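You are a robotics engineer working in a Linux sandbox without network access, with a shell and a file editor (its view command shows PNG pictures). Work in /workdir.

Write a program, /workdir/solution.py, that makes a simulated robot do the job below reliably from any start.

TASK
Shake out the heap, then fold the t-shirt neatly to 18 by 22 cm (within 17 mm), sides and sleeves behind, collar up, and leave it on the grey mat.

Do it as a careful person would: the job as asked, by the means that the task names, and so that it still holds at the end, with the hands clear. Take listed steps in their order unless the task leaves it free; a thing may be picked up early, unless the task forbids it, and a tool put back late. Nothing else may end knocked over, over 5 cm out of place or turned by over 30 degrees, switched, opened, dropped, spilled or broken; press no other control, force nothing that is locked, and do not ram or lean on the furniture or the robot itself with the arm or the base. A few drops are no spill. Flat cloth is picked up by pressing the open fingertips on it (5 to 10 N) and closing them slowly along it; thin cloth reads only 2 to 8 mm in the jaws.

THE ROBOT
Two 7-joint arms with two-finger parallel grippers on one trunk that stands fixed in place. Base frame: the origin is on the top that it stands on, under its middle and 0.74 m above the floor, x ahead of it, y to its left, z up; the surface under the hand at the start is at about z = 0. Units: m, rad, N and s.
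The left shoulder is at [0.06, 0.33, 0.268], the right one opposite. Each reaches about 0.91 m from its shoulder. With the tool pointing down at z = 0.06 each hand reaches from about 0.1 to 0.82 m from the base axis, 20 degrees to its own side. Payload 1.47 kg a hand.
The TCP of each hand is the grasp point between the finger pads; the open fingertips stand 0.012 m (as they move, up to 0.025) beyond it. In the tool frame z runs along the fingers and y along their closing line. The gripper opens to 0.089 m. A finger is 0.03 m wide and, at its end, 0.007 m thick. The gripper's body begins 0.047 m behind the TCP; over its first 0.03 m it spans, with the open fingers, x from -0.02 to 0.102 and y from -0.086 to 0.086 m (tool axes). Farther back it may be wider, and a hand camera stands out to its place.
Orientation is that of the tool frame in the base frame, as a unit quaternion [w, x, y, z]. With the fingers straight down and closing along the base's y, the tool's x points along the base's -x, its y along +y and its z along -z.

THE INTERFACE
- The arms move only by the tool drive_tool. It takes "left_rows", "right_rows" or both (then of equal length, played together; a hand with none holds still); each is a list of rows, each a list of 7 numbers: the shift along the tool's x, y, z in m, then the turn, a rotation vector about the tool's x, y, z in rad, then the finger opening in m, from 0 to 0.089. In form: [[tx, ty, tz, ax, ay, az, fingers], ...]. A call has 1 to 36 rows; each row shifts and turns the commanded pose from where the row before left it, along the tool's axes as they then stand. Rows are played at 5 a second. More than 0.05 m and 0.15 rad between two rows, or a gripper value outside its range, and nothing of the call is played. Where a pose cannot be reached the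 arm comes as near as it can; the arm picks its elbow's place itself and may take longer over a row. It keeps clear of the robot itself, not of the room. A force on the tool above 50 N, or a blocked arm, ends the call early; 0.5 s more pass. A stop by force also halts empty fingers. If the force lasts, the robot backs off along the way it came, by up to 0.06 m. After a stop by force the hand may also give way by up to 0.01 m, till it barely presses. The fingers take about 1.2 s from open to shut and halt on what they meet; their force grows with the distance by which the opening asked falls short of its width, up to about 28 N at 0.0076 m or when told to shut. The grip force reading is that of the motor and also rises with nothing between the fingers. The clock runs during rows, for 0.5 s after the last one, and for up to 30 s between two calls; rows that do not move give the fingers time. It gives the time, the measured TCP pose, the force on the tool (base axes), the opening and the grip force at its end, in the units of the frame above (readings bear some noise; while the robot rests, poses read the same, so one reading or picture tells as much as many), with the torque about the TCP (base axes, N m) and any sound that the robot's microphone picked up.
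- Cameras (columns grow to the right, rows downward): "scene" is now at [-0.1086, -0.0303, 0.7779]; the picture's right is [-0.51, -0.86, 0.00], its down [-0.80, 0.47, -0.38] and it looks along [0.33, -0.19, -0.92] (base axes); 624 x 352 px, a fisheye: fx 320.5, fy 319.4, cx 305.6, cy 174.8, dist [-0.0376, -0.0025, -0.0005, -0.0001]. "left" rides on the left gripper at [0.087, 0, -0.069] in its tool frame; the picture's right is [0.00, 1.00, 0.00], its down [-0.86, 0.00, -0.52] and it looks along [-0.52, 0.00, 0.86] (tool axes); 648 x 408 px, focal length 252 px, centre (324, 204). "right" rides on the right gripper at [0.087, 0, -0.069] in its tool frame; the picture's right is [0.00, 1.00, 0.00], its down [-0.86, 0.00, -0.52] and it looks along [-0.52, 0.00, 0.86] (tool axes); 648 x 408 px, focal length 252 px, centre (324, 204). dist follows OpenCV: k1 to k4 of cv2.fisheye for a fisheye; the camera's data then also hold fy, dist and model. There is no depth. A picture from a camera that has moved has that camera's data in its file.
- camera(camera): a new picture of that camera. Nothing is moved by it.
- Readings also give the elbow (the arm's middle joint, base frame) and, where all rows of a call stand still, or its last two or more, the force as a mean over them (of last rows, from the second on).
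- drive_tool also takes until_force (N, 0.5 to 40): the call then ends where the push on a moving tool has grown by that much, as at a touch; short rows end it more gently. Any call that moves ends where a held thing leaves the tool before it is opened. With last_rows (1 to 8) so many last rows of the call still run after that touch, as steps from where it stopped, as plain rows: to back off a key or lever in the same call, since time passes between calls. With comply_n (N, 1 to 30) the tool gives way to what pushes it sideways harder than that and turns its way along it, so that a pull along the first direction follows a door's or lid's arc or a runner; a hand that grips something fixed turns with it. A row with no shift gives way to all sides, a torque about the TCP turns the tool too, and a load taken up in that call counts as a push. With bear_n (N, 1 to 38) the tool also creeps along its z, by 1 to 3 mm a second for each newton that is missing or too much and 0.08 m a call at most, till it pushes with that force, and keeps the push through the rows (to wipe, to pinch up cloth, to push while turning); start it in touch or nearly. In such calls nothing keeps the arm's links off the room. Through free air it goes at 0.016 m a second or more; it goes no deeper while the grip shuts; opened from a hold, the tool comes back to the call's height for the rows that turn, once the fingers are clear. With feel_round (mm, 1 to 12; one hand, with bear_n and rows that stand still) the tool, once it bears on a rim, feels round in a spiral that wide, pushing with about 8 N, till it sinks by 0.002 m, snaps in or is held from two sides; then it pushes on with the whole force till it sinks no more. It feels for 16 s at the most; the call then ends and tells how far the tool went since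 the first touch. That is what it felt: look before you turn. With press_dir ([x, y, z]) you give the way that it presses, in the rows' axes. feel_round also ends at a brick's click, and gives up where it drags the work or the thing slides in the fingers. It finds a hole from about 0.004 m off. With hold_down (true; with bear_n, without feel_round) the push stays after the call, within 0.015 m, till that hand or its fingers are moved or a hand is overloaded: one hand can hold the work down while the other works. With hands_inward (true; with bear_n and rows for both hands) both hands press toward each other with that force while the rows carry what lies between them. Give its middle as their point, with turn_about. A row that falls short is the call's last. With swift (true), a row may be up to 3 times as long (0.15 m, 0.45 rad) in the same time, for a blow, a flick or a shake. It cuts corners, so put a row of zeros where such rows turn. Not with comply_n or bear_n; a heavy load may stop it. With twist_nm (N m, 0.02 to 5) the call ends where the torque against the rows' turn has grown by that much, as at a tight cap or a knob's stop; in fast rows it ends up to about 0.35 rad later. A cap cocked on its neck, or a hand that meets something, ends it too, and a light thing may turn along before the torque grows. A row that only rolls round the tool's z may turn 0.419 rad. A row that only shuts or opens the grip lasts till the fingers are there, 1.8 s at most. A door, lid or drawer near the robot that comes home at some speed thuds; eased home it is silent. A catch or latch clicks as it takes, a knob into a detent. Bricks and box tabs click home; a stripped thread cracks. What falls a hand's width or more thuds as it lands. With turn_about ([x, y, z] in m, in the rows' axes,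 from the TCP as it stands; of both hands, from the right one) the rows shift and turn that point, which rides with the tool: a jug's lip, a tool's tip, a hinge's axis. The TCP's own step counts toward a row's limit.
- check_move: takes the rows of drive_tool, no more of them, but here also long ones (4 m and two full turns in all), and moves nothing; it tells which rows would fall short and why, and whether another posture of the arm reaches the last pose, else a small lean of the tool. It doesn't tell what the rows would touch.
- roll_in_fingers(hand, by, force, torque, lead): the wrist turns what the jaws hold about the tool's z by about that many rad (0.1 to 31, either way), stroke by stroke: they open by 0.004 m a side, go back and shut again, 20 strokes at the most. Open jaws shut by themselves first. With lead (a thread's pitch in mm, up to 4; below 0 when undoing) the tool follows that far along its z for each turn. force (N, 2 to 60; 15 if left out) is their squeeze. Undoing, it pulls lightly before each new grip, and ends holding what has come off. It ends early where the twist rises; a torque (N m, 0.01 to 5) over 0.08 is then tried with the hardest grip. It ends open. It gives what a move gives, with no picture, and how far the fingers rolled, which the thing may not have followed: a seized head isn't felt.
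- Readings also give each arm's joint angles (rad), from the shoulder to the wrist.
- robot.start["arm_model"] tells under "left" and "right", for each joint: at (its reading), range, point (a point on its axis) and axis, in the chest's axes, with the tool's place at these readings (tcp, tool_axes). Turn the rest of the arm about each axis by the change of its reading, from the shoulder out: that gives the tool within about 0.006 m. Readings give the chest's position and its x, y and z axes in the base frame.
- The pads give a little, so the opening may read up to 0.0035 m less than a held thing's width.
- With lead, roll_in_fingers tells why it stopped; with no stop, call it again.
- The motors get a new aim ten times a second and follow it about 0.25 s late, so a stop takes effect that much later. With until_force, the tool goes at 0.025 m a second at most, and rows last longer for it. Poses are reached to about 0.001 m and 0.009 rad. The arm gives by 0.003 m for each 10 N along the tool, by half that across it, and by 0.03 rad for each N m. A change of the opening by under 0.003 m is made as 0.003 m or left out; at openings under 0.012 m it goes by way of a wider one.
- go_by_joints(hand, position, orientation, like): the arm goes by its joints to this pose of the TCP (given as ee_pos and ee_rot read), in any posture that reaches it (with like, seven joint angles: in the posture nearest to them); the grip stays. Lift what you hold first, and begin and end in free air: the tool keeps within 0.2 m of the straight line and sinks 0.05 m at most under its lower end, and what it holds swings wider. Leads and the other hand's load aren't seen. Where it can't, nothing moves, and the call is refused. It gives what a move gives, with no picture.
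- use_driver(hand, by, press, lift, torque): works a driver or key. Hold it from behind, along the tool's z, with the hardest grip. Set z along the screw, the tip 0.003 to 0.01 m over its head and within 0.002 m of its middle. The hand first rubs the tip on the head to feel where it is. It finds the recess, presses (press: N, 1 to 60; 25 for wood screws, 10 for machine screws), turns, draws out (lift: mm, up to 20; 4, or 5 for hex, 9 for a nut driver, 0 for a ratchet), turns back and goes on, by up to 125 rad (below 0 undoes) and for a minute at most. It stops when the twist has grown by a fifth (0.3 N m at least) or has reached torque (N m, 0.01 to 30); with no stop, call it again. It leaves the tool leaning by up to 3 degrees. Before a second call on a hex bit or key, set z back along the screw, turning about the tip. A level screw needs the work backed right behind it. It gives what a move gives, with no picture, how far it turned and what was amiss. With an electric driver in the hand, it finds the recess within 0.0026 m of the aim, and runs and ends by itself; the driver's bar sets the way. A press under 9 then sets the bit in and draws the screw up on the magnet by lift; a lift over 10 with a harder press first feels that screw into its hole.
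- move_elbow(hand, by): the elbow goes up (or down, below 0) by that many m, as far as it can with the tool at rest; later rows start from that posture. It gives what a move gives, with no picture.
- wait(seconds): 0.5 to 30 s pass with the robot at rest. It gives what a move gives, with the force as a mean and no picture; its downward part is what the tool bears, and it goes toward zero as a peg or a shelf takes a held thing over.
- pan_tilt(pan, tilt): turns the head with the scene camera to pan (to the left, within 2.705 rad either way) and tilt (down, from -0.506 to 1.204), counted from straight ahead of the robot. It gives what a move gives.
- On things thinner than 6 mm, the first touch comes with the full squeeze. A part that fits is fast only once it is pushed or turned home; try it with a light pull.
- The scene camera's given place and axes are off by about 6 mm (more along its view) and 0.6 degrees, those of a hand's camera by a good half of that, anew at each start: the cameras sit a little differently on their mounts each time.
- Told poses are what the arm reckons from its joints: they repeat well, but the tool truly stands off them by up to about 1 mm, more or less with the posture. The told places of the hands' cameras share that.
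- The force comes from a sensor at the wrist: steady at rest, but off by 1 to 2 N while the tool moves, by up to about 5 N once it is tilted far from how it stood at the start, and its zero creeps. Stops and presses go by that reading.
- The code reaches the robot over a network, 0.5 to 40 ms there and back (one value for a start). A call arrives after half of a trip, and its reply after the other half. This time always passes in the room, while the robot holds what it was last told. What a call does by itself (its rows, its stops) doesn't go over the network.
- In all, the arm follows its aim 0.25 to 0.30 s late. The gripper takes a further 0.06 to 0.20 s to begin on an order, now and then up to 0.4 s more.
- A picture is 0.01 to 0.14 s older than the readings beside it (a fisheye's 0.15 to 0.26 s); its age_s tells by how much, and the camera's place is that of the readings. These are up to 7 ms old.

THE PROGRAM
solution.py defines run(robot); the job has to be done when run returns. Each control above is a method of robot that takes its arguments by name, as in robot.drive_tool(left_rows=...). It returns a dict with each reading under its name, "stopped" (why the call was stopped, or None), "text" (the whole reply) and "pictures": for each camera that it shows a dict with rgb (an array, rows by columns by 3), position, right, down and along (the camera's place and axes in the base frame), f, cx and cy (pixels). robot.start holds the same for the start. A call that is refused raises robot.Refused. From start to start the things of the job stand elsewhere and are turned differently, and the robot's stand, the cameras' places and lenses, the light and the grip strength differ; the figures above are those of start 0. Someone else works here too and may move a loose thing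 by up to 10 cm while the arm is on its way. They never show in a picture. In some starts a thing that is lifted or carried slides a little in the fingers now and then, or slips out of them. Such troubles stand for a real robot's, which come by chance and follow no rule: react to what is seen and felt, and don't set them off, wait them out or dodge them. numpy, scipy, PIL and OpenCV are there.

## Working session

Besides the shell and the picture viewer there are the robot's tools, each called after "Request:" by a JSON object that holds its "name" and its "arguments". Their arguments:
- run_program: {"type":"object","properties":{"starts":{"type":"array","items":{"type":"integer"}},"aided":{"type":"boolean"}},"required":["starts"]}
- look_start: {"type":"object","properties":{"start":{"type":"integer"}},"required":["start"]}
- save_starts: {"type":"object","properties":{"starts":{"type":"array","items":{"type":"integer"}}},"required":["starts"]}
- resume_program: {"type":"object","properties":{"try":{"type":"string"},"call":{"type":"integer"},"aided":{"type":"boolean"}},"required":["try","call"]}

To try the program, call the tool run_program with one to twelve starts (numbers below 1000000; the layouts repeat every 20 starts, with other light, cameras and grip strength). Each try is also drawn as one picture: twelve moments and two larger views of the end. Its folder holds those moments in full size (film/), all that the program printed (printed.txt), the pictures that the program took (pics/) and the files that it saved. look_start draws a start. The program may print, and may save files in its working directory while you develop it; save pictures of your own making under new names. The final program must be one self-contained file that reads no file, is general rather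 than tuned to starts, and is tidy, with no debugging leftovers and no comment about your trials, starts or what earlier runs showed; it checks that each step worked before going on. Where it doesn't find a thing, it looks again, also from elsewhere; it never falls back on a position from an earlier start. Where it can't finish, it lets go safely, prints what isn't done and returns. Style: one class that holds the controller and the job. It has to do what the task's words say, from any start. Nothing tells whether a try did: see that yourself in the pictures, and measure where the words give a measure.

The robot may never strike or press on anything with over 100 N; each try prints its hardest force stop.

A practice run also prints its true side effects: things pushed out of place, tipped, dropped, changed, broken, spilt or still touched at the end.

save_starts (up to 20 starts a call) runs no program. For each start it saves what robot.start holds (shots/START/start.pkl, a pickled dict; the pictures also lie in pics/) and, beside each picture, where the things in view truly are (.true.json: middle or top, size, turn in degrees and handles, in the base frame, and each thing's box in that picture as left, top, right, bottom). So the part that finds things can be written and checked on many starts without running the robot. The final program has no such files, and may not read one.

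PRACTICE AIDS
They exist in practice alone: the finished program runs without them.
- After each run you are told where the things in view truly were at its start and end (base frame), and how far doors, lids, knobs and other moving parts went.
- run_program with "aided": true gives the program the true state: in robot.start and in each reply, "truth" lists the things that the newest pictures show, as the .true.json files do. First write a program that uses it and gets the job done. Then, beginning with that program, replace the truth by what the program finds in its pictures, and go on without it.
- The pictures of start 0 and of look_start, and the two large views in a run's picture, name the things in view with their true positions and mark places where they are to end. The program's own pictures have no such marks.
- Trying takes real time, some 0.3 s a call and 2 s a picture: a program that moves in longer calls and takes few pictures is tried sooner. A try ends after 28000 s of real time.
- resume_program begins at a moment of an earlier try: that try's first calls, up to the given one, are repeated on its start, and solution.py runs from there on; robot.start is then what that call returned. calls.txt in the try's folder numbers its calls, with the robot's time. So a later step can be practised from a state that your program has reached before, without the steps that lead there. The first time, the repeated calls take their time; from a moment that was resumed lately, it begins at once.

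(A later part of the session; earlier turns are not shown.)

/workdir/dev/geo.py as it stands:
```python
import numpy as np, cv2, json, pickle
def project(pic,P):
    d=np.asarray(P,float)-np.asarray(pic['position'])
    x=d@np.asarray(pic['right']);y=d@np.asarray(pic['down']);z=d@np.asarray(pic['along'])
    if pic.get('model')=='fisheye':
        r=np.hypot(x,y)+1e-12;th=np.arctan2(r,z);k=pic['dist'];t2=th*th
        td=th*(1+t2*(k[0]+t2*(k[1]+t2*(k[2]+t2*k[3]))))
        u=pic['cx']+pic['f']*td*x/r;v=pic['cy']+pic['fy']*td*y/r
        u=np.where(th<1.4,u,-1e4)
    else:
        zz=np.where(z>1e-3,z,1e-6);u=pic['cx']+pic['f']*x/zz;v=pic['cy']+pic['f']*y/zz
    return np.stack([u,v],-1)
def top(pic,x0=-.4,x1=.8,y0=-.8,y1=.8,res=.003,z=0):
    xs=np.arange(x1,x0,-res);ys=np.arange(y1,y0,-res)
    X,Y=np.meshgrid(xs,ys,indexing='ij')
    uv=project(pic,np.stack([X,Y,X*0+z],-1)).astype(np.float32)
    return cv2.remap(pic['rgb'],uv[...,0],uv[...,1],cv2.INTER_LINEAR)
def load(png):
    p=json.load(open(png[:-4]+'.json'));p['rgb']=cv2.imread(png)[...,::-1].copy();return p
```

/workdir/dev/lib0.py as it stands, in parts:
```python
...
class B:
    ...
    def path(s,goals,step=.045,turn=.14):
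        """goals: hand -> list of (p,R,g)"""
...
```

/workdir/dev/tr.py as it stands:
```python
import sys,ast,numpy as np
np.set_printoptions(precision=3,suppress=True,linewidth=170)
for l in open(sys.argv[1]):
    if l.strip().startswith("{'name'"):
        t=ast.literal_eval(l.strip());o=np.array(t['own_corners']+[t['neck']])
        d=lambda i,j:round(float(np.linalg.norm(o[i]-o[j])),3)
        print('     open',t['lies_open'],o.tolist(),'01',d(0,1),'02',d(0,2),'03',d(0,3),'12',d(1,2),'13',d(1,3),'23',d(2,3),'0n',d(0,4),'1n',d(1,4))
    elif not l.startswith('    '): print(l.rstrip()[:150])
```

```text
     {'name': 'yellow t-shirt', 'centre': [0.36, -0.057, 0.252], 'corners': [[0.331, -0.241, 0.117], [0.388, -0.237, 0.131], [0.394, 0.113, 0.118], [0.337, 0.126, 0.11]], 'top_z': 0.47, 'own_corners': [[0.361, 0.117, 0.462], [0.362, -0.234, 0.455], [0.382, -0.236, 0.129], [0.391, 0.109, 0.112]], 'lies_open': 0.1, 'neck': [0.351, -0.061, 0.057]}
shaken t=120.3 real=1087
    left [0.36  0.086 0.48 ] op 0.0035 gf 27.2 F [0.1, -0.4, -0.2] q [ 0.246 -0.194  0.358  1.494  0.07   1.831 -0.953]
    right [ 0.36  -0.206  0.479] op 0.0045 gf 27.8 F [0.2, 0.0, 0.3] q [ 1.328 -0.508 -0.572  1.669 -0.288  1.899 -0.852]
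     {'name': 'yellow t-shirt', 'centre': [0.38, -0.057, 0.247], 'corners': [[0.384, -0.246, 0.112], [0.43, -0.24, 0.126], [0.422, 0.113, 0.121], [0.359, 0.108, 0.457]], 'top_z': 0.47, 'own_corners': [[0.362, 0.103, 0.462], [0.361, -0.22, 0.455], [0.43, -0.231, 0.131], [0.434, 0.092, 0.117]], 'lies_open': 0.17, 'neck': [0.38, -0.058, 0.05]}
laid t=124.3 real=1116
    left [0.24  0.095 0.049] op 0.0035 gf 27.7 F [0.5, -1.7, -0.4] q [ 0.422 -0.216  0.55   2.854  0.244  0.489 -0.826]
    right [ 0.24  -0.211  0.05 ] op 0.0045 gf 28.2 F [-0.1, 1.1, 0.7] q [ 1.066 -0.646 -0.724  3.096 -0.686  0.677 -0.548]
     {'name': 'yellow t-shirt', 'centre': [0.429, -0.054, 0.008], 'corners': [[0.564, -0.247, 0.009], [0.547, 0.18, 0.005], [0.24, 0.116, 0.027], [0.239, -0.226, 0.028]], 'top_z': 0.04, 'own_corners': [[0.242, 0.112, 0.031], [0.241, -0.225, 0.026], [0.542, -0.207, 0.032], [0.547, 0.18, 0.005]], 'lies_open': 0.78, 'neck': [0.525, -0.06, 0.002]}
look t=132.2 real=1136
    left [0.356 0.009 0.322] op 0.0888 gf 0.1 F [0.6, -0.1, 0.2] q [ 0.129 -0.56   0.578  2.34   0.449  0.897 -0.34 ]
    right [ 0.331 -0.395  0.301] op 0.0499 gf 0.1 F [-0.2, 0.1, 0.4] q [ 0.517 -0.838 -0.508  2.412 -0.374  1.501  0.185]
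     {'name': 'yellow t-shirt', 'centre': [0.427, -0.056, 0.006], 'corners': [[0.202, -0.215, 0.004], [0.564, -0.247, 0.009], [0.547, 0.18, 0.006], [0.202, 0.094, 0.008]], 'top_z': 0.039, 'own_corners': [[0.206, 0.094, 0.018], [0.206, -0.217, 0.014], [0.542, -0.207, 0.032], [0.547, 0.18, 0.006]], 'lies_open': 0.84, 'neck': [0.525, -0.06, 0.002]}
area 0.13233999999999999

start 47: the program ran to its end; ended at 114 s after 55 calls; force stops 0; side effects: none; picture: runs/005_start47/film.png
truly, at the start (base frame, m): grey mat top [0.195, 0.02, 0.0], turned -90.0 degrees; yellow t-shirt middle [0.333, -0.463, 0.032], its own corners (two of the hem, then the upper outer ends) [[0.347, -0.384, 0.001], [0.337, -0.457, 0.001], [0.224, -0.485, 0.001], [0.42, -0.429, 0.001]], the middle of its top edge [0.289, -0.538, 0.005], 21% lying open
truly, at the end (base frame, m): grey mat top [0.195, 0.02, 0.0], turned -90.0 degrees; yellow t-shirt middle [0.432, -0.068, 0.007], its own corners (two of the hem, then the upper outer ends) [[0.206, -0.216, 0.016], [0.221, 0.099, 0.014], [0.529, 0.09, 0.045], [0.556, -0.225, 0.025]], the middle of its top edge [0.514, -0.069, 0.002], 80% lying open; tea towel middle [0.296, 0.433, 0.017], its own corners [[0.334, 0.561, 0.001], [0.306, 0.468, 0.001], [0.186, 0.341, 0.001], [0.399, 0.377, 0.001]], 30% lying open
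1.54
   stretch 0.325 3.1
stretched t=98.8 real=887
    left [0.362 0.102 0.482] op 0.0027 gf 15.7 F [0.0, -2.9, -0.1] q [ 0.22  -0.213  0.342  1.504  0.077  1.847 -0.993]
    right [ 0.358 -0.223  0.479] op 0.0035 gf 21.7 F [-0.1, 3.3, -0.2] q [ 1.3   -0.546 -0.567  1.689 -0.298  1.908 -0.874]
     {'name': 'yellow t-shirt', 'centre': [0.36, -0.066, 0.246], 'corners': [[0.339, -0.247, 0.105], [0.372, -0.24, 0.115], [0.404, 0.108, 0.123], [0.326, 0.101, 0.101]], 'top_z': 0.47, 'own_corners': [[0.36, -0.238, 0.451], [0.362, 0.108, 0.459], [0.392, 0.104, 0.118], [0.381, -0.219, 0.116]], 'lies_open': 0.11, 'neck': [0.359, -0.062, 0.046]}
shaken t=102.1 real=932
    left [0.36  0.088 0.48 ] op 0.0027 gf 15.8 F [0.3, 0.0, 0.1] q [ 0.243 -0.206  0.356  1.508  0.07   1.822 -0.958]
    right [ 0.36  -0.208  0.48 ] op 0.0031 gf 22.1 F [0.0, 0.4, -0.2] q [ 1.325 -0.51  -0.572  1.669 -0.288  1.901 -0.85 ]
     {'name': 'yellow t-shirt', 'centre': [0.381, -0.067, 0.24], 'corners': [[0.4, -0.255, 0.118], [0.455, 0.099, 0.127], [0.36, 0.097, 0.462], [0.36, -0.228, 0.459]], 'top_z': 0.468, 'own_corners': [[0.362, -0.223, 0.451], [0.361, 0.095, 0.457], [0.444, 0.097, 0.12], [0.417, -0.216, 0.119]], 'lies_open': 0.16, 'neck': [0.398, -0.068, 0.04]}
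laid t=106.2 real=987
    left [0.241 0.096 0.05 ] op 0.0027 gf 16.5 F [0.3, -0.6, 0.4] q [ 0.424 -0.227  0.546  2.861  0.25   0.489 -0.833]
    right [ 0.239 -0.215  0.05 ] op 0.0031 gf 21.5 F [0.3, 1.0, -0.3] q [ 1.042 -0.651 -0.716  3.103 -0.684  0.682 -0.567]
     {'name': 'yellow t-shirt', 'centre': [0.433, -0.07, 0.009], 'corners': [[0.239, -0.235, 0.029], [0.568, -0.268, 0.016], [0.559, 0.104, 0.012], [0.24, 0.105, 0.032]], 'top_z': 0.051, 'own_corners': [[0.241, -0.23, 0.021], [0.241, 0.102, 0.027], [0.529, 0.09, 0.045], [0.559, -0.226, 0.025]], 'lies_open': 0.74, 'neck': [0.514, -0.069, 0.002]}
look t=114.1 real=1017
    left [0.33  0.395 0.3  ] op 0.0499 gf 0.1 F [0.1, 0.3, 0.4] q [-0.312 -0.705  0.054  2.435  0.038  1.408 -0.279]
    right [ 0.346 -0.13   0.32 ] op 0.0889 gf 0.1 F [-0.2, 0.2, -0.6] q [ 0.878 -0.812 -0.202  2.569 -0.23   0.963  0.187]
     {'name': 'yellow t-shirt', 'centre': [0.432, -0.068, 0.007], 'corners': [[0.565, -0.268, 0.017], [0.567, 0.095, 0.001], [0.218, 0.097, 0.004], [0.206, -0.216, 0.016]], 'top_z': 0.051, 'own_corners': [[0.206, -0.216, 0.016], [0.221, 0.099, 0.014], [0.529, 0.09, 0.045], [0.556, -0.225, 0.025]], 'lies_open': 0.8, 'neck': [0.514, -0.069, 0.002]}
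area 0.12433999999999999
```

```bash
cd /workdir; ls -la --time-style=full-iso runs/005*/printed.txt; grep -H MODE runs/005*/printed.txt
```

```text
-rw-r--r-- 1 agent agent 11996 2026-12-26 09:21:31.142106614 +0000 runs/005_start1/printed.txt
-rw-r--r-- 1 agent agent 12096 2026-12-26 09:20:12.014103722 +0000 runs/005_start11/printed.txt
-rw-r--r-- 1 agent agent  9666 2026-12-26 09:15:59.490094492 +0000 runs/005_start12/printed.txt
-rw-r--r-- 1 agent agent  9520 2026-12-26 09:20:55.842105323 +0000 runs/005_start19/printed.txt
-rw-r--r-- 1 agent agent  9523 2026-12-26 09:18:26.462099864 +0000 runs/005_start21/printed.txt
-rw-r--r-- 1 agent agent  9700 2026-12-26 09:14:50.762091980 +0000 runs/005_start27/printed.txt
-rw-r--r-- 1 agent agent  9529 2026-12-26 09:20:14.382103808 +0000 runs/005_start31/printed.txt
-rw-r--r-- 1 agent agent  9580 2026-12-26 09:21:14.466106004 +0000 runs/005_start32/printed.txt
-rw-r--r-- 1 agent agent 11967 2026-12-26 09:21:49.598107288 +0000 runs/005_start39/printed.txt
-rw-r--r-- 1 agent agent 11987 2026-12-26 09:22:01.634107728 +0000 runs/005_start41/printed.txt
-rw-r--r-- 1 agent agent  9494 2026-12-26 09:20:05.902103498 +0000 runs/005_start47/printed.txt
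-rw-r--r-- 1 agent agent  9530 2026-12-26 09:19:59.006103246 +0000 runs/005_start7/printed.txt
runs/005_start1/printed.txt:MODE 2 0.045
runs/005_start11/printed.txt:MODE 2 0.03
runs/005_start12/printed.txt:MODE 0 0.03
runs/005_start19/printed.txt:MODE 1 0.045
runs/005_start21/printed.txt:MODE 1 0.03
runs/005_start27/printed.txt:MODE 1 0.03
runs/005_start31/printed.txt:MODE 1 0.045
runs/005_start32/printed.txt:MODE 1 0.045
runs/005_start39/printed.txt:MODE 2 0.045
runs/005_start41/printed.txt:MODE 2 0.03
runs/005_start47/printed.txt:MODE 0 0.03
runs/005_start7/printed.txt:MODE 0 0.03
```

```bash
cd /workdir; cat > dev/looks.py <<'E'
import sys,glob,cv2,numpy as np,os
sys.path.insert(0,'dev')
from geo import *
rows=[]
for r in sys.argv[2:]:
    F=[f for f in sorted(glob.glob(r+'/pics/*.png')) if 'scene' not in f and '/000_' not in f]
    ims=[]
    for f in F:
        p=load(f)
        if p['position'][2]<.4:continue
        im=top(p,.12,.68,-.42,.3,.0015)[...,::-1].copy();cv2.putText(im,r[9:]+' '+os.path.basename(f)[:-4],(5,20),0,.6,(0,255,0),2);ims.append(im)
    ims=(ims+[ims[0]*0]*4)[:4];rows.append(np.hstack(ims))
cv2.imwrite(sys.argv[1],np.vstack(rows))
E
python3 dev/looks.py pics/s1.png runs/005_start{1,11,39,41}; python3 dev/looks.py pics/s2.png runs/005_start{7,12,47,19}; python3 dev/looks.py pics/s3.png runs/005_start{21,27,31,32};  grep -B3 -A2 STOPPED runs/005_start11/printed.txt | cut -c1-200
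```

```text
    left [0.255 0.007 0.046] op 0.0 gf 22.9 F [0.3, 24.0, 14.8] q [ 0.099  0.044  0.911  2.665 -0.04   0.358 -0.548]
    right [ 0.233 -0.121  0.047] op 0.0 gf 22.1 F [-0.2, -23.6, -14.4] q [-1.138  0.942  1.733  2.854 -1.19   0.969  0.133]
     {'name': 'yellow t-shirt', 'centre': [0.325, 0.024, 0.014], 'corners': [[0.222, -0.143, 0.003], [0.386, -0.175, 0.008], [0.365, 0.301, 0.006], [0.348, 0.291, 0.003]], 'top_z': 0.044, 'own_corners
  STOPPED stopped in row 6 (right hand): the force on the tool passed its limit at 59 N (the readings are from after the stop) (hand on the other arm); the commanded pose is now the measured one
look t=83.5 real=636
    left [0.27  0.111 0.32 ] op 0.0888 gf 0.1 F [0.5, -0.5, -0.1] q [ 0.223 -1.08   0.363  2.642  0.517  1.168 -0.456]
```

View /workdir/pics/s1.png

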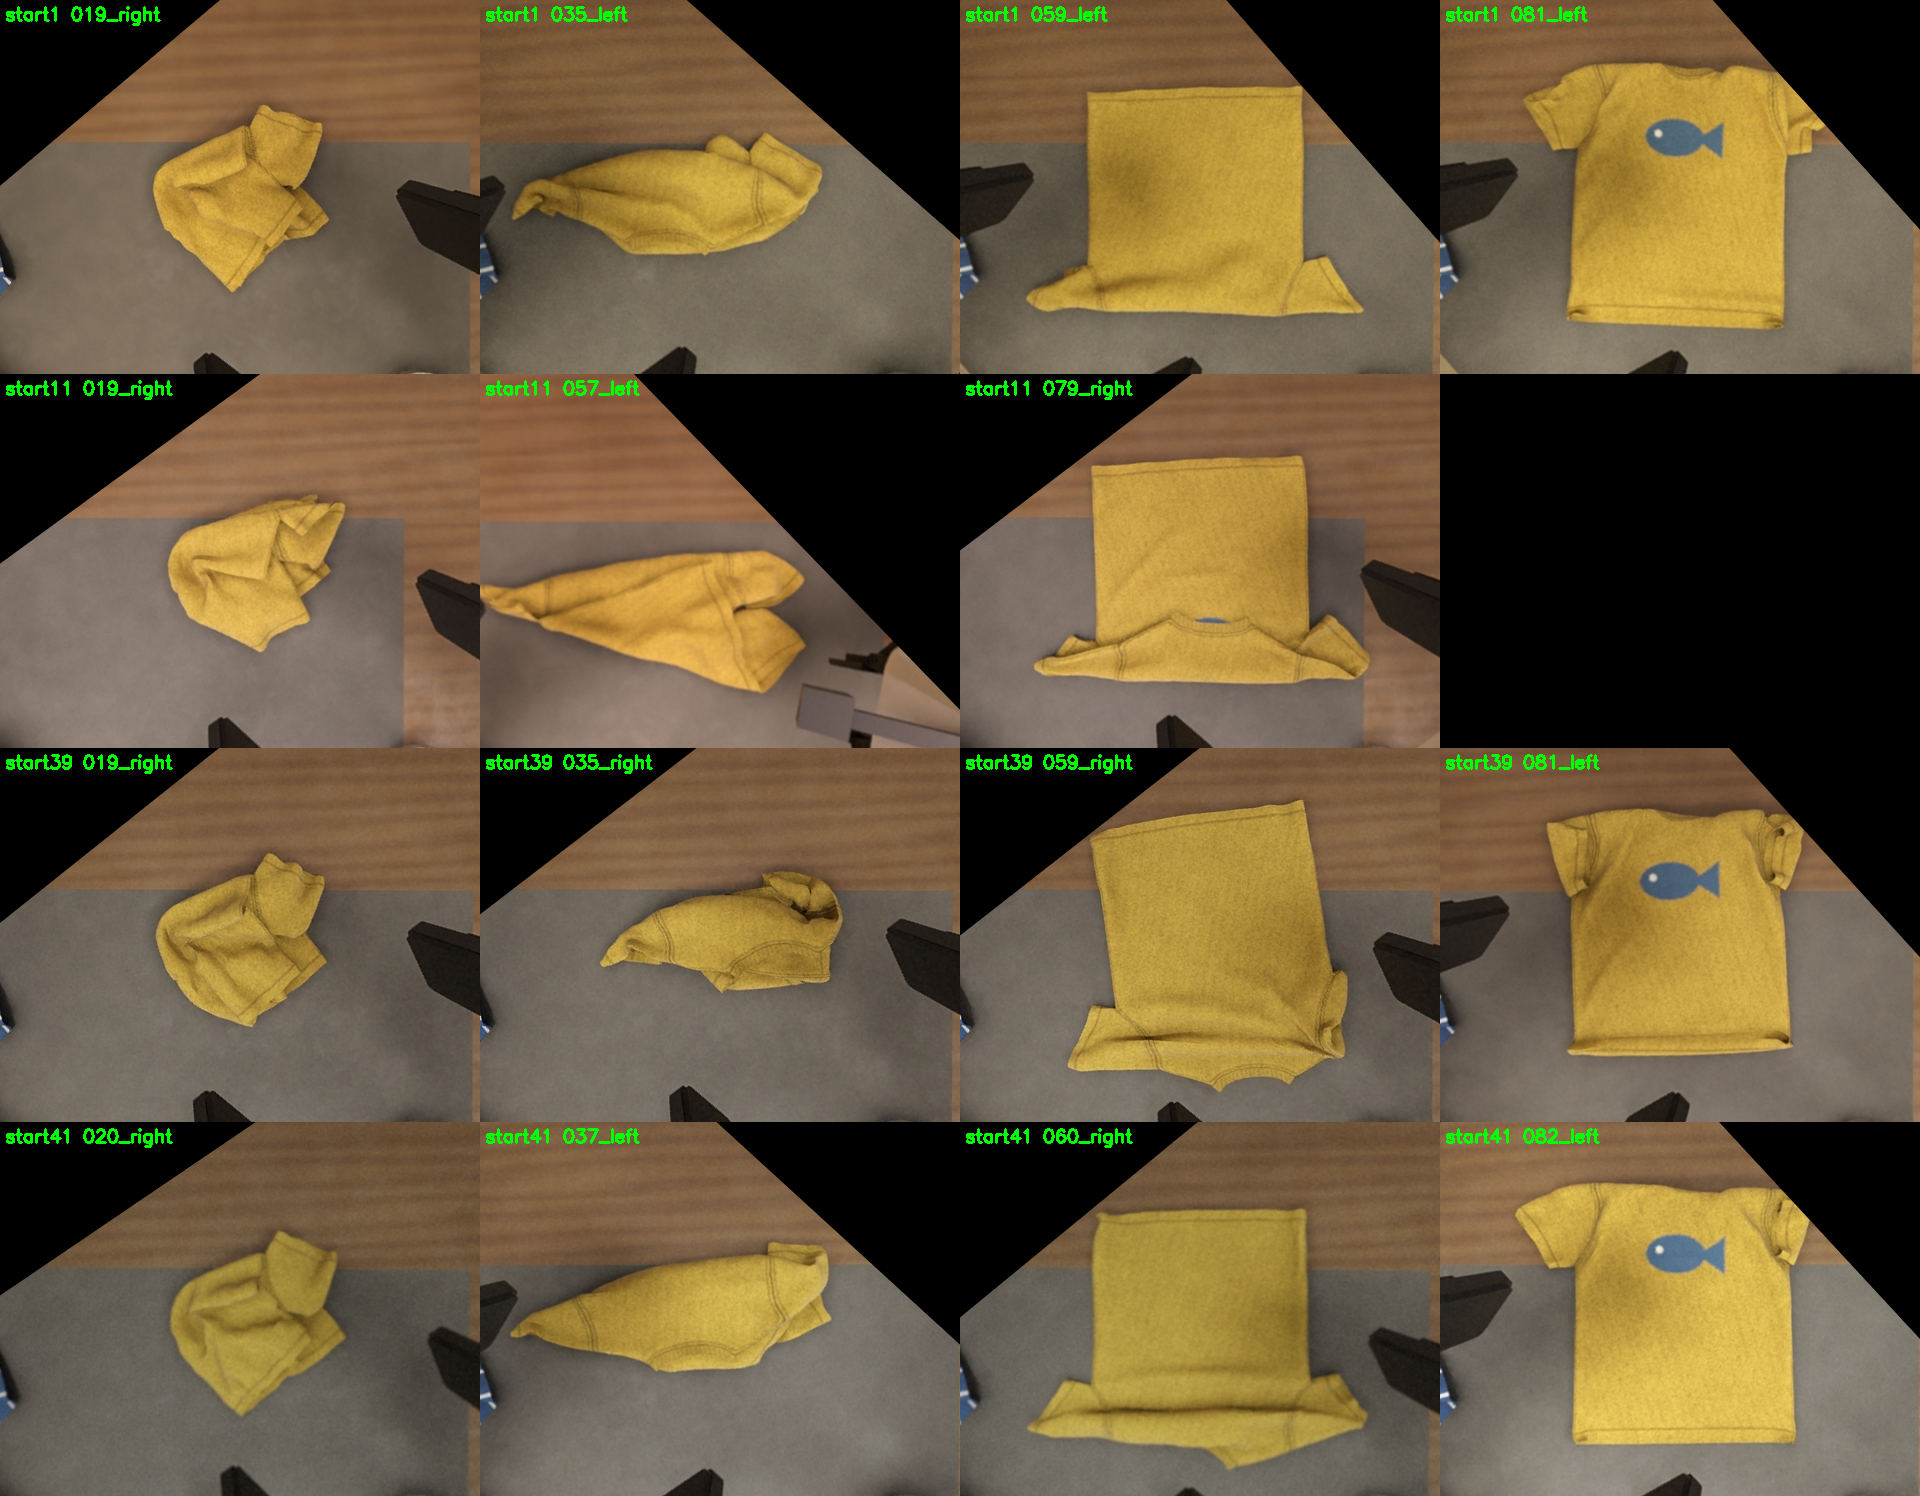

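View /workdir/pics/s2.png

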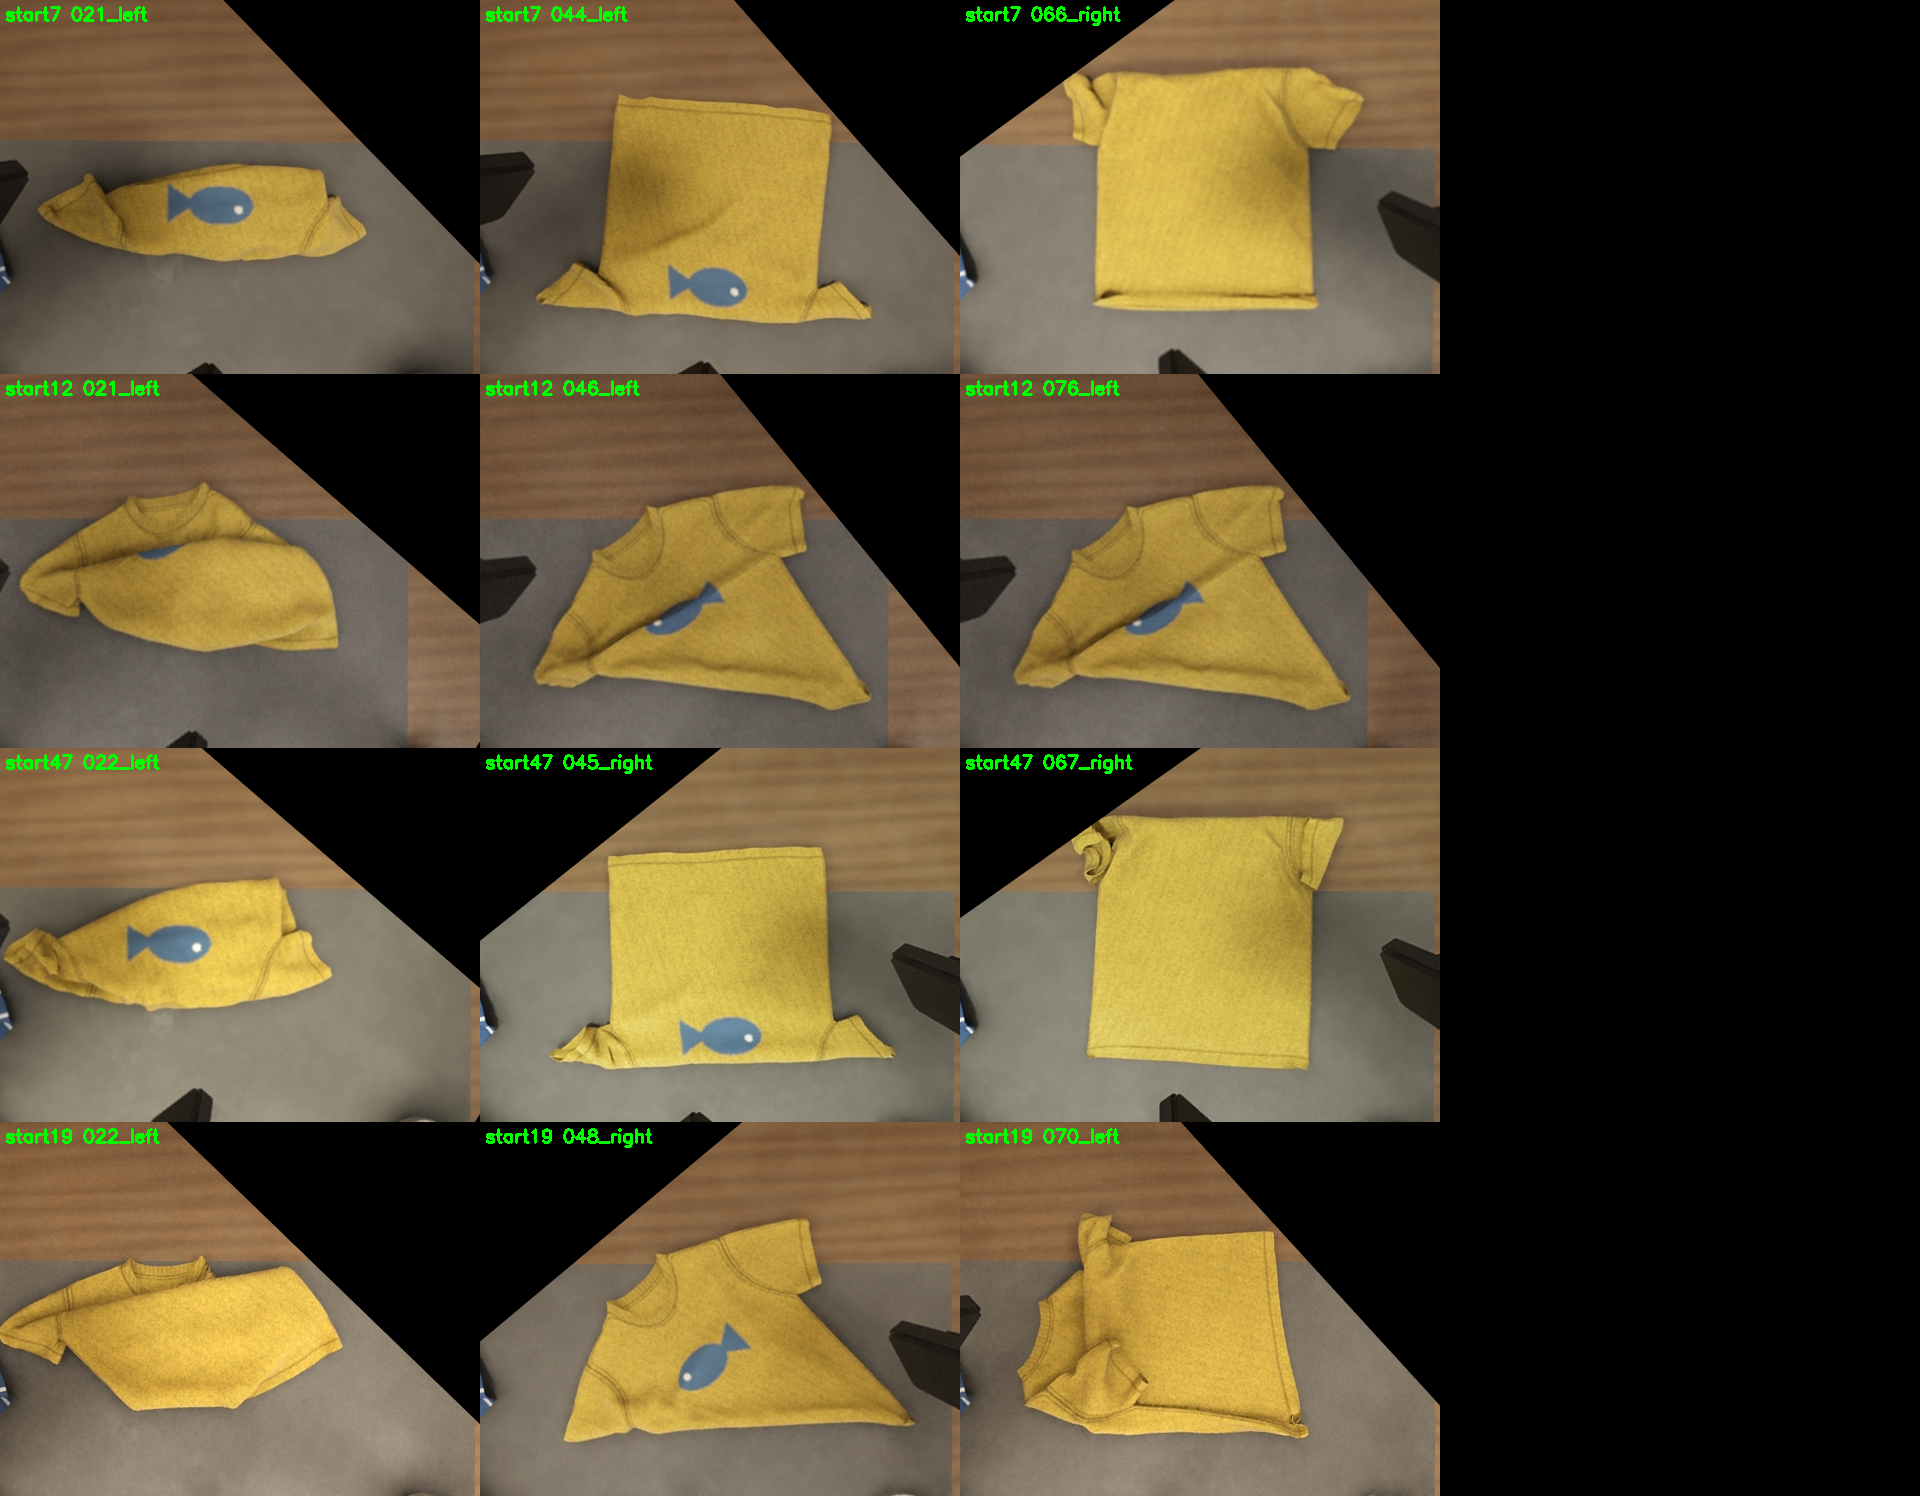

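View /workdir/pics/s3.png

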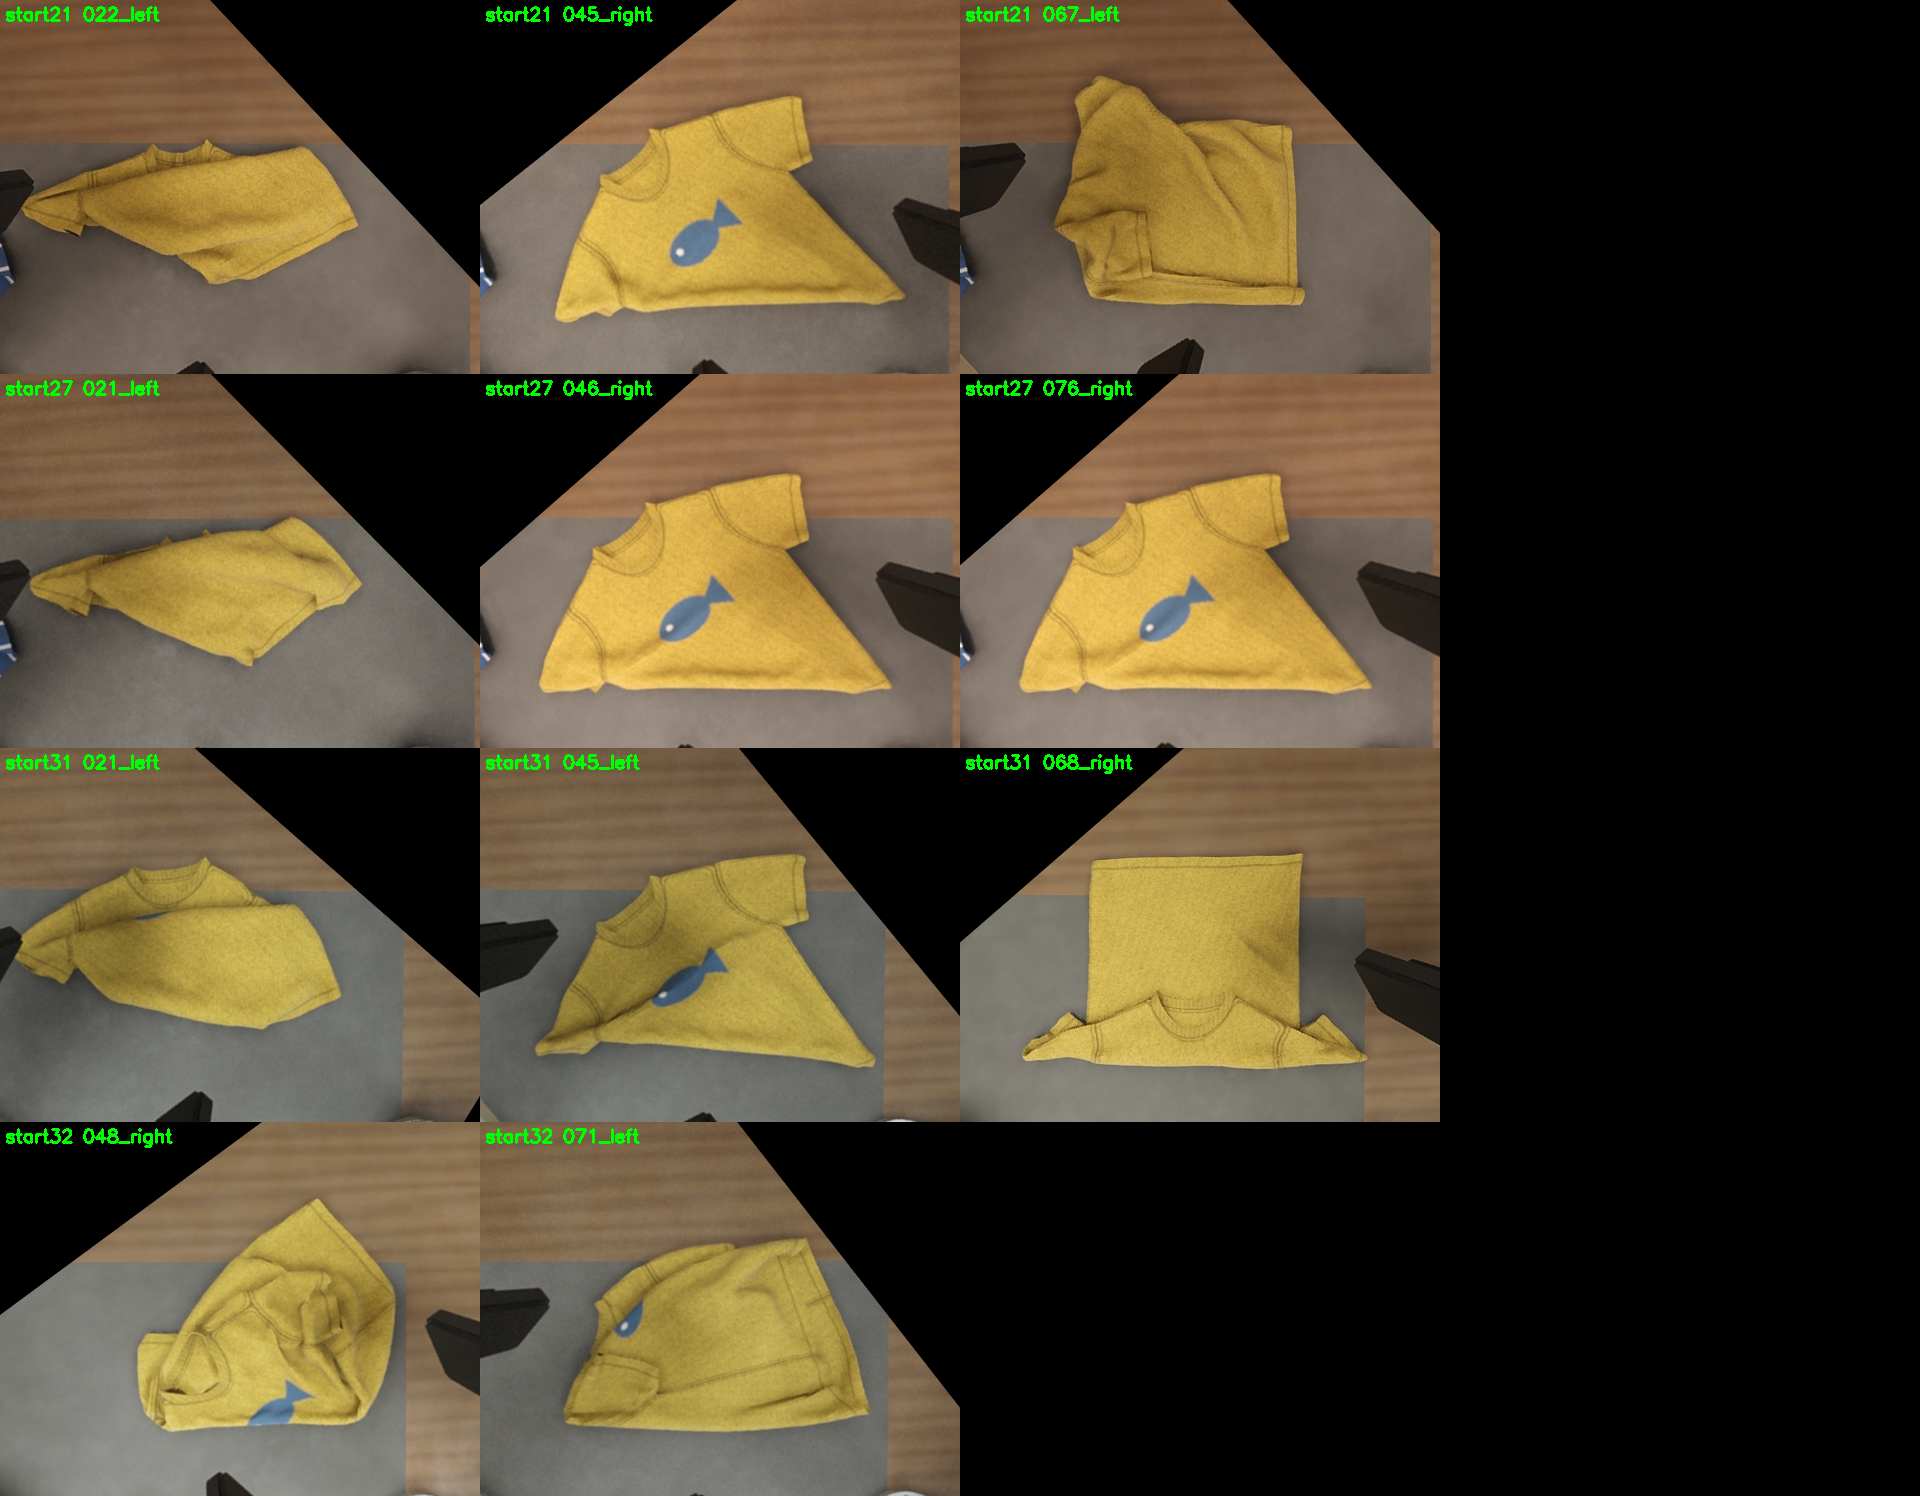

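```bash
cd /workdir; cat > dev/t.py <<'E'
from geo import *
ims=[]
for f in ['005_start27/pics/046_right','005_start39/pics/059_right']:
    p=load('../runs/'+f+'.png');im=top(p,.14,.64,-.36,.26,.00065,z=.004)[...,::-1].copy();ims.append(im)
cv2.imwrite('../pics/s.png',np.hstack(ims))
E
cd dev; python3 t.py; cd ..;  python3 dev/tr.py runs/005_start27/printed.txt | grep -A1 look | cut -c1-330; python3 dev/tr.py runs/005_start39/printed.txt | grep -A1 look| cut -c1-330; python3 dev/tr.py runs/005_start32/printed.txt | grep -v stretch\  | cut -c1-300 | head -30
```

```text
look t=36.7 real=319
     open 0.4 [[0.298, -0.055, 0.004], [0.367, -0.233, 0.004], [0.381, -0.187, 0.021], [0.368, 0.233, 0.011], [0.42, 0.027, 0.012]] 01 0.191 02 0.157 03 0.296 12 0.051 13 0.466 23 0.42 0n 0.147 1n 0.265
--
look t=70.7 real=621
     open 0.71 [[0.355, -0.084, 0.002], [0.219, -0.314, 0.004], [0.527, -0.165, 0.008], [0.215, 0.186, 0.013], [0.444, 0.075, 0.002]] 01 0.267 02 0.19 03 0.304 12 0.342 13 0.5 23 0.47 0n 0.182 1n 0.449
--
look t=108.2 real=702
     open 0.71 [[0.355, -0.084, 0.002], [0.219, -0.314, 0.004], [0.527, -0.165, 0.008], [0.215, 0.186, 0.013], [0.444, 0.075, 0.002]] 01 0.267 02 0.19 03 0.304 12 0.342 13 0.5 23 0.47 0n 0.182 1n 0.449
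look t=30.3 real=256
     open 0.27 [[0.307, -0.13, 0.014], [0.345, -0.148, 0.008], [0.469, -0.183, 0.006], [0.366, -0.175, 0.001], [0.464, -0.13, 0.007]] 01 0.042 02 0.171 03 0.075 12 0.129 13 0.035 23 0.103 0n 0.157 1n 0.12
--
look t=54.7 real=477
     open 0.26 [[0.339, -0.219, 0.019], [0.343, -0.081, 0.049], [0.482, -0.137, 0.001], [0.362, 0.094, 0.009], [0.369, -0.13, 0.043]] 01 0.141 02 0.166 03 0.314 12 0.157 13 0.181 23 0.26 0n 0.097 1n 0.056
--
look t=91.8 real=839
     open 0.86 [[0.542, 0.1, 0.003], [0.592, -0.212, 0.009], [0.317, -0.253, 0.001], [0.21, 0.112, 0.016], [0.187, -0.141, 0.002]] 01 0.316 02 0.419 03 0.332 12 0.278 13 0.501 23 0.381 0n 0.429 1n 0.411
--
look t=129.1 real=1078
     open 0.77 [[0.241, 0.101, 0.014], [0.25, -0.216, 0.022], [0.552, -0.206, 0.037], [0.546, 0.085, 0.02], [0.543, -0.058, 0.002]] 01 0.317 02 0.438 03 0.305 12 0.303 13 0.422 23 0.292 0n 0.342 1n 0.333
start t=0.0 real=0
     open 0.2 [[0.337, -0.291, 0.001], [0.342, -0.364, 0.001], [0.237, -0.414, 0.001], [0.417, -0.319, 0.001], [0.311, -0.453, 0.005]] 01 0.073 02 0.159 03 0.085 12 0.116 13 0.087 23 0.204 0n 0.164 1n 0.094
MODE 1 0.045
tip 3 [ 0.435 -0.311] [ 0.417 -0.319  0.001]
pinched t=20.7 real=162
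     open 0.22 [[0.337, -0.291, 0.001], [0.342, -0.364, 0.002], [0.237, -0.414, 0.001], [0.429, -0.315, 0.001], [0.312, -0.454, 0.005]] 01 0.073 02 0.159 03 0.095 12 0.116 13 0.1 23 0.216 0n 0.165 1n 0.095
hang t=27.7 real=241
     open 0.12 [[0.366, -0.136, 0.206], [0.34, -0.25, 0.045], [0.382, -0.182, 0.07], [0.369, -0.196, 0.521], [0.436, -0.219, 0.292]] 01 0.199 02 0.144 03 0.321 12 0.084 13 0.48 23 0.451 0n 0.139 1n 0.267
hang length 0.5611
strip t=33.5 real=300
     open 0.49 [[0.368, 0.03, 0.002], [0.288, -0.194, 0.006], [0.375, -0.123, 0.014], [0.363, 0.275, 0.006], [0.476, 0.066, 0.002]] 01 0.238 02 0.154 03 0.245 12 0.113 13 0.475 23 0.398 0n 0.114 1n 0.321
look t=37.6 real=333
     open 0.49 [[0.368, 0.03, 0.002], [0.288, -0.194, 0.005], [0.374, -0.124, 0.013], [0.355, 0.282, 0.011], [0.476, 0.066, 0.002]] 01 0.238 02 0.155 03 0.252 12 0.111 13 0.481 23 0.406 0n 0.114 1n 0.321
area 0.011752
two hand [0.432 0.192] [ 0.385 -0.02 ]
pinched t=54.8 real=527
     open 0.46 [[0.369, 0.029, 0.002], [0.297, -0.19, 0.01], [0.378, -0.122, 0.015], [0.368, 0.277, 0.01], [0.474, 0.069, 0.003]] 01 0.231 02 0.152 03 0.248 12 0.106 13 0.472 23 0.399 0n 0.112 1n 0.314
stretched t=64.5 real=629
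     open 0.19 [[0.34, -0.178, 0.213], [0.304, -0.254, 0.287], [0.41, -0.17, 0.254], [0.336, 0.079, 0.343], [0.387, 0.032, 0.378]] 01 0.112 02 0.082 03 0.288 12 0.139 13 0.339 23 0.275 0n 0.271 1n 0.311
shaken t=68.2 real=667
     open 0.18 [[0.32, -0.206, 0.203], [0.31, -0.257, 0.283], [0.398, -0.181, 0.241], [0.341, 0.087, 0.337], [0.38, 0.031, 0.365]] 01 0.095 02 0.09 03 0.323 12 0.124 13 0.35 23 0.29 0n 0.293 1n 0.308
laid t=73.7 real=727
     open 0.57 [[0.433, -0.212, 0.011], [0.41, -0.287, 0.003], [0.446, -0.177, 0.025], [0.351, 0.077, 0.01], [0.332, 0.027, 0.03]] 01 0.079 02 0.04 03 0.3 12 0.118 13 0.369 23 0.272 0n 0.26 1n 0.325
look t=81.5 real=769
     open 0.57 [[0.434, -0.212, 0.011], [0.411, -0.286, 0.002], [0.448, -0.178, 0.024], [0.341, 0.075, 0.011], [0.329, 0.02, 0.03]] 01 0.078 02 0.039 03 0.302 12 0.116 13 0.368 23 0.275 0n 0.255 1n 0.318
area 0.085848
two hand [0.254 0.07 ] [ 0.552 -0.174]
pinched t=94.4 real=863
     open 0.54 [[0.449, -0.215, 0.002], [0.421, -0.267, 0.002], [0.453, -0.176, 0.02], [0.33, 0.078, 0.009], [0.329, 0.019, 0.032]] 01 0.059 02 0.043 03 0.316 12 0.098 13 0.357 23 0.282 0n 0.265 1n 0.302
stretched t=102.6 real=952
```

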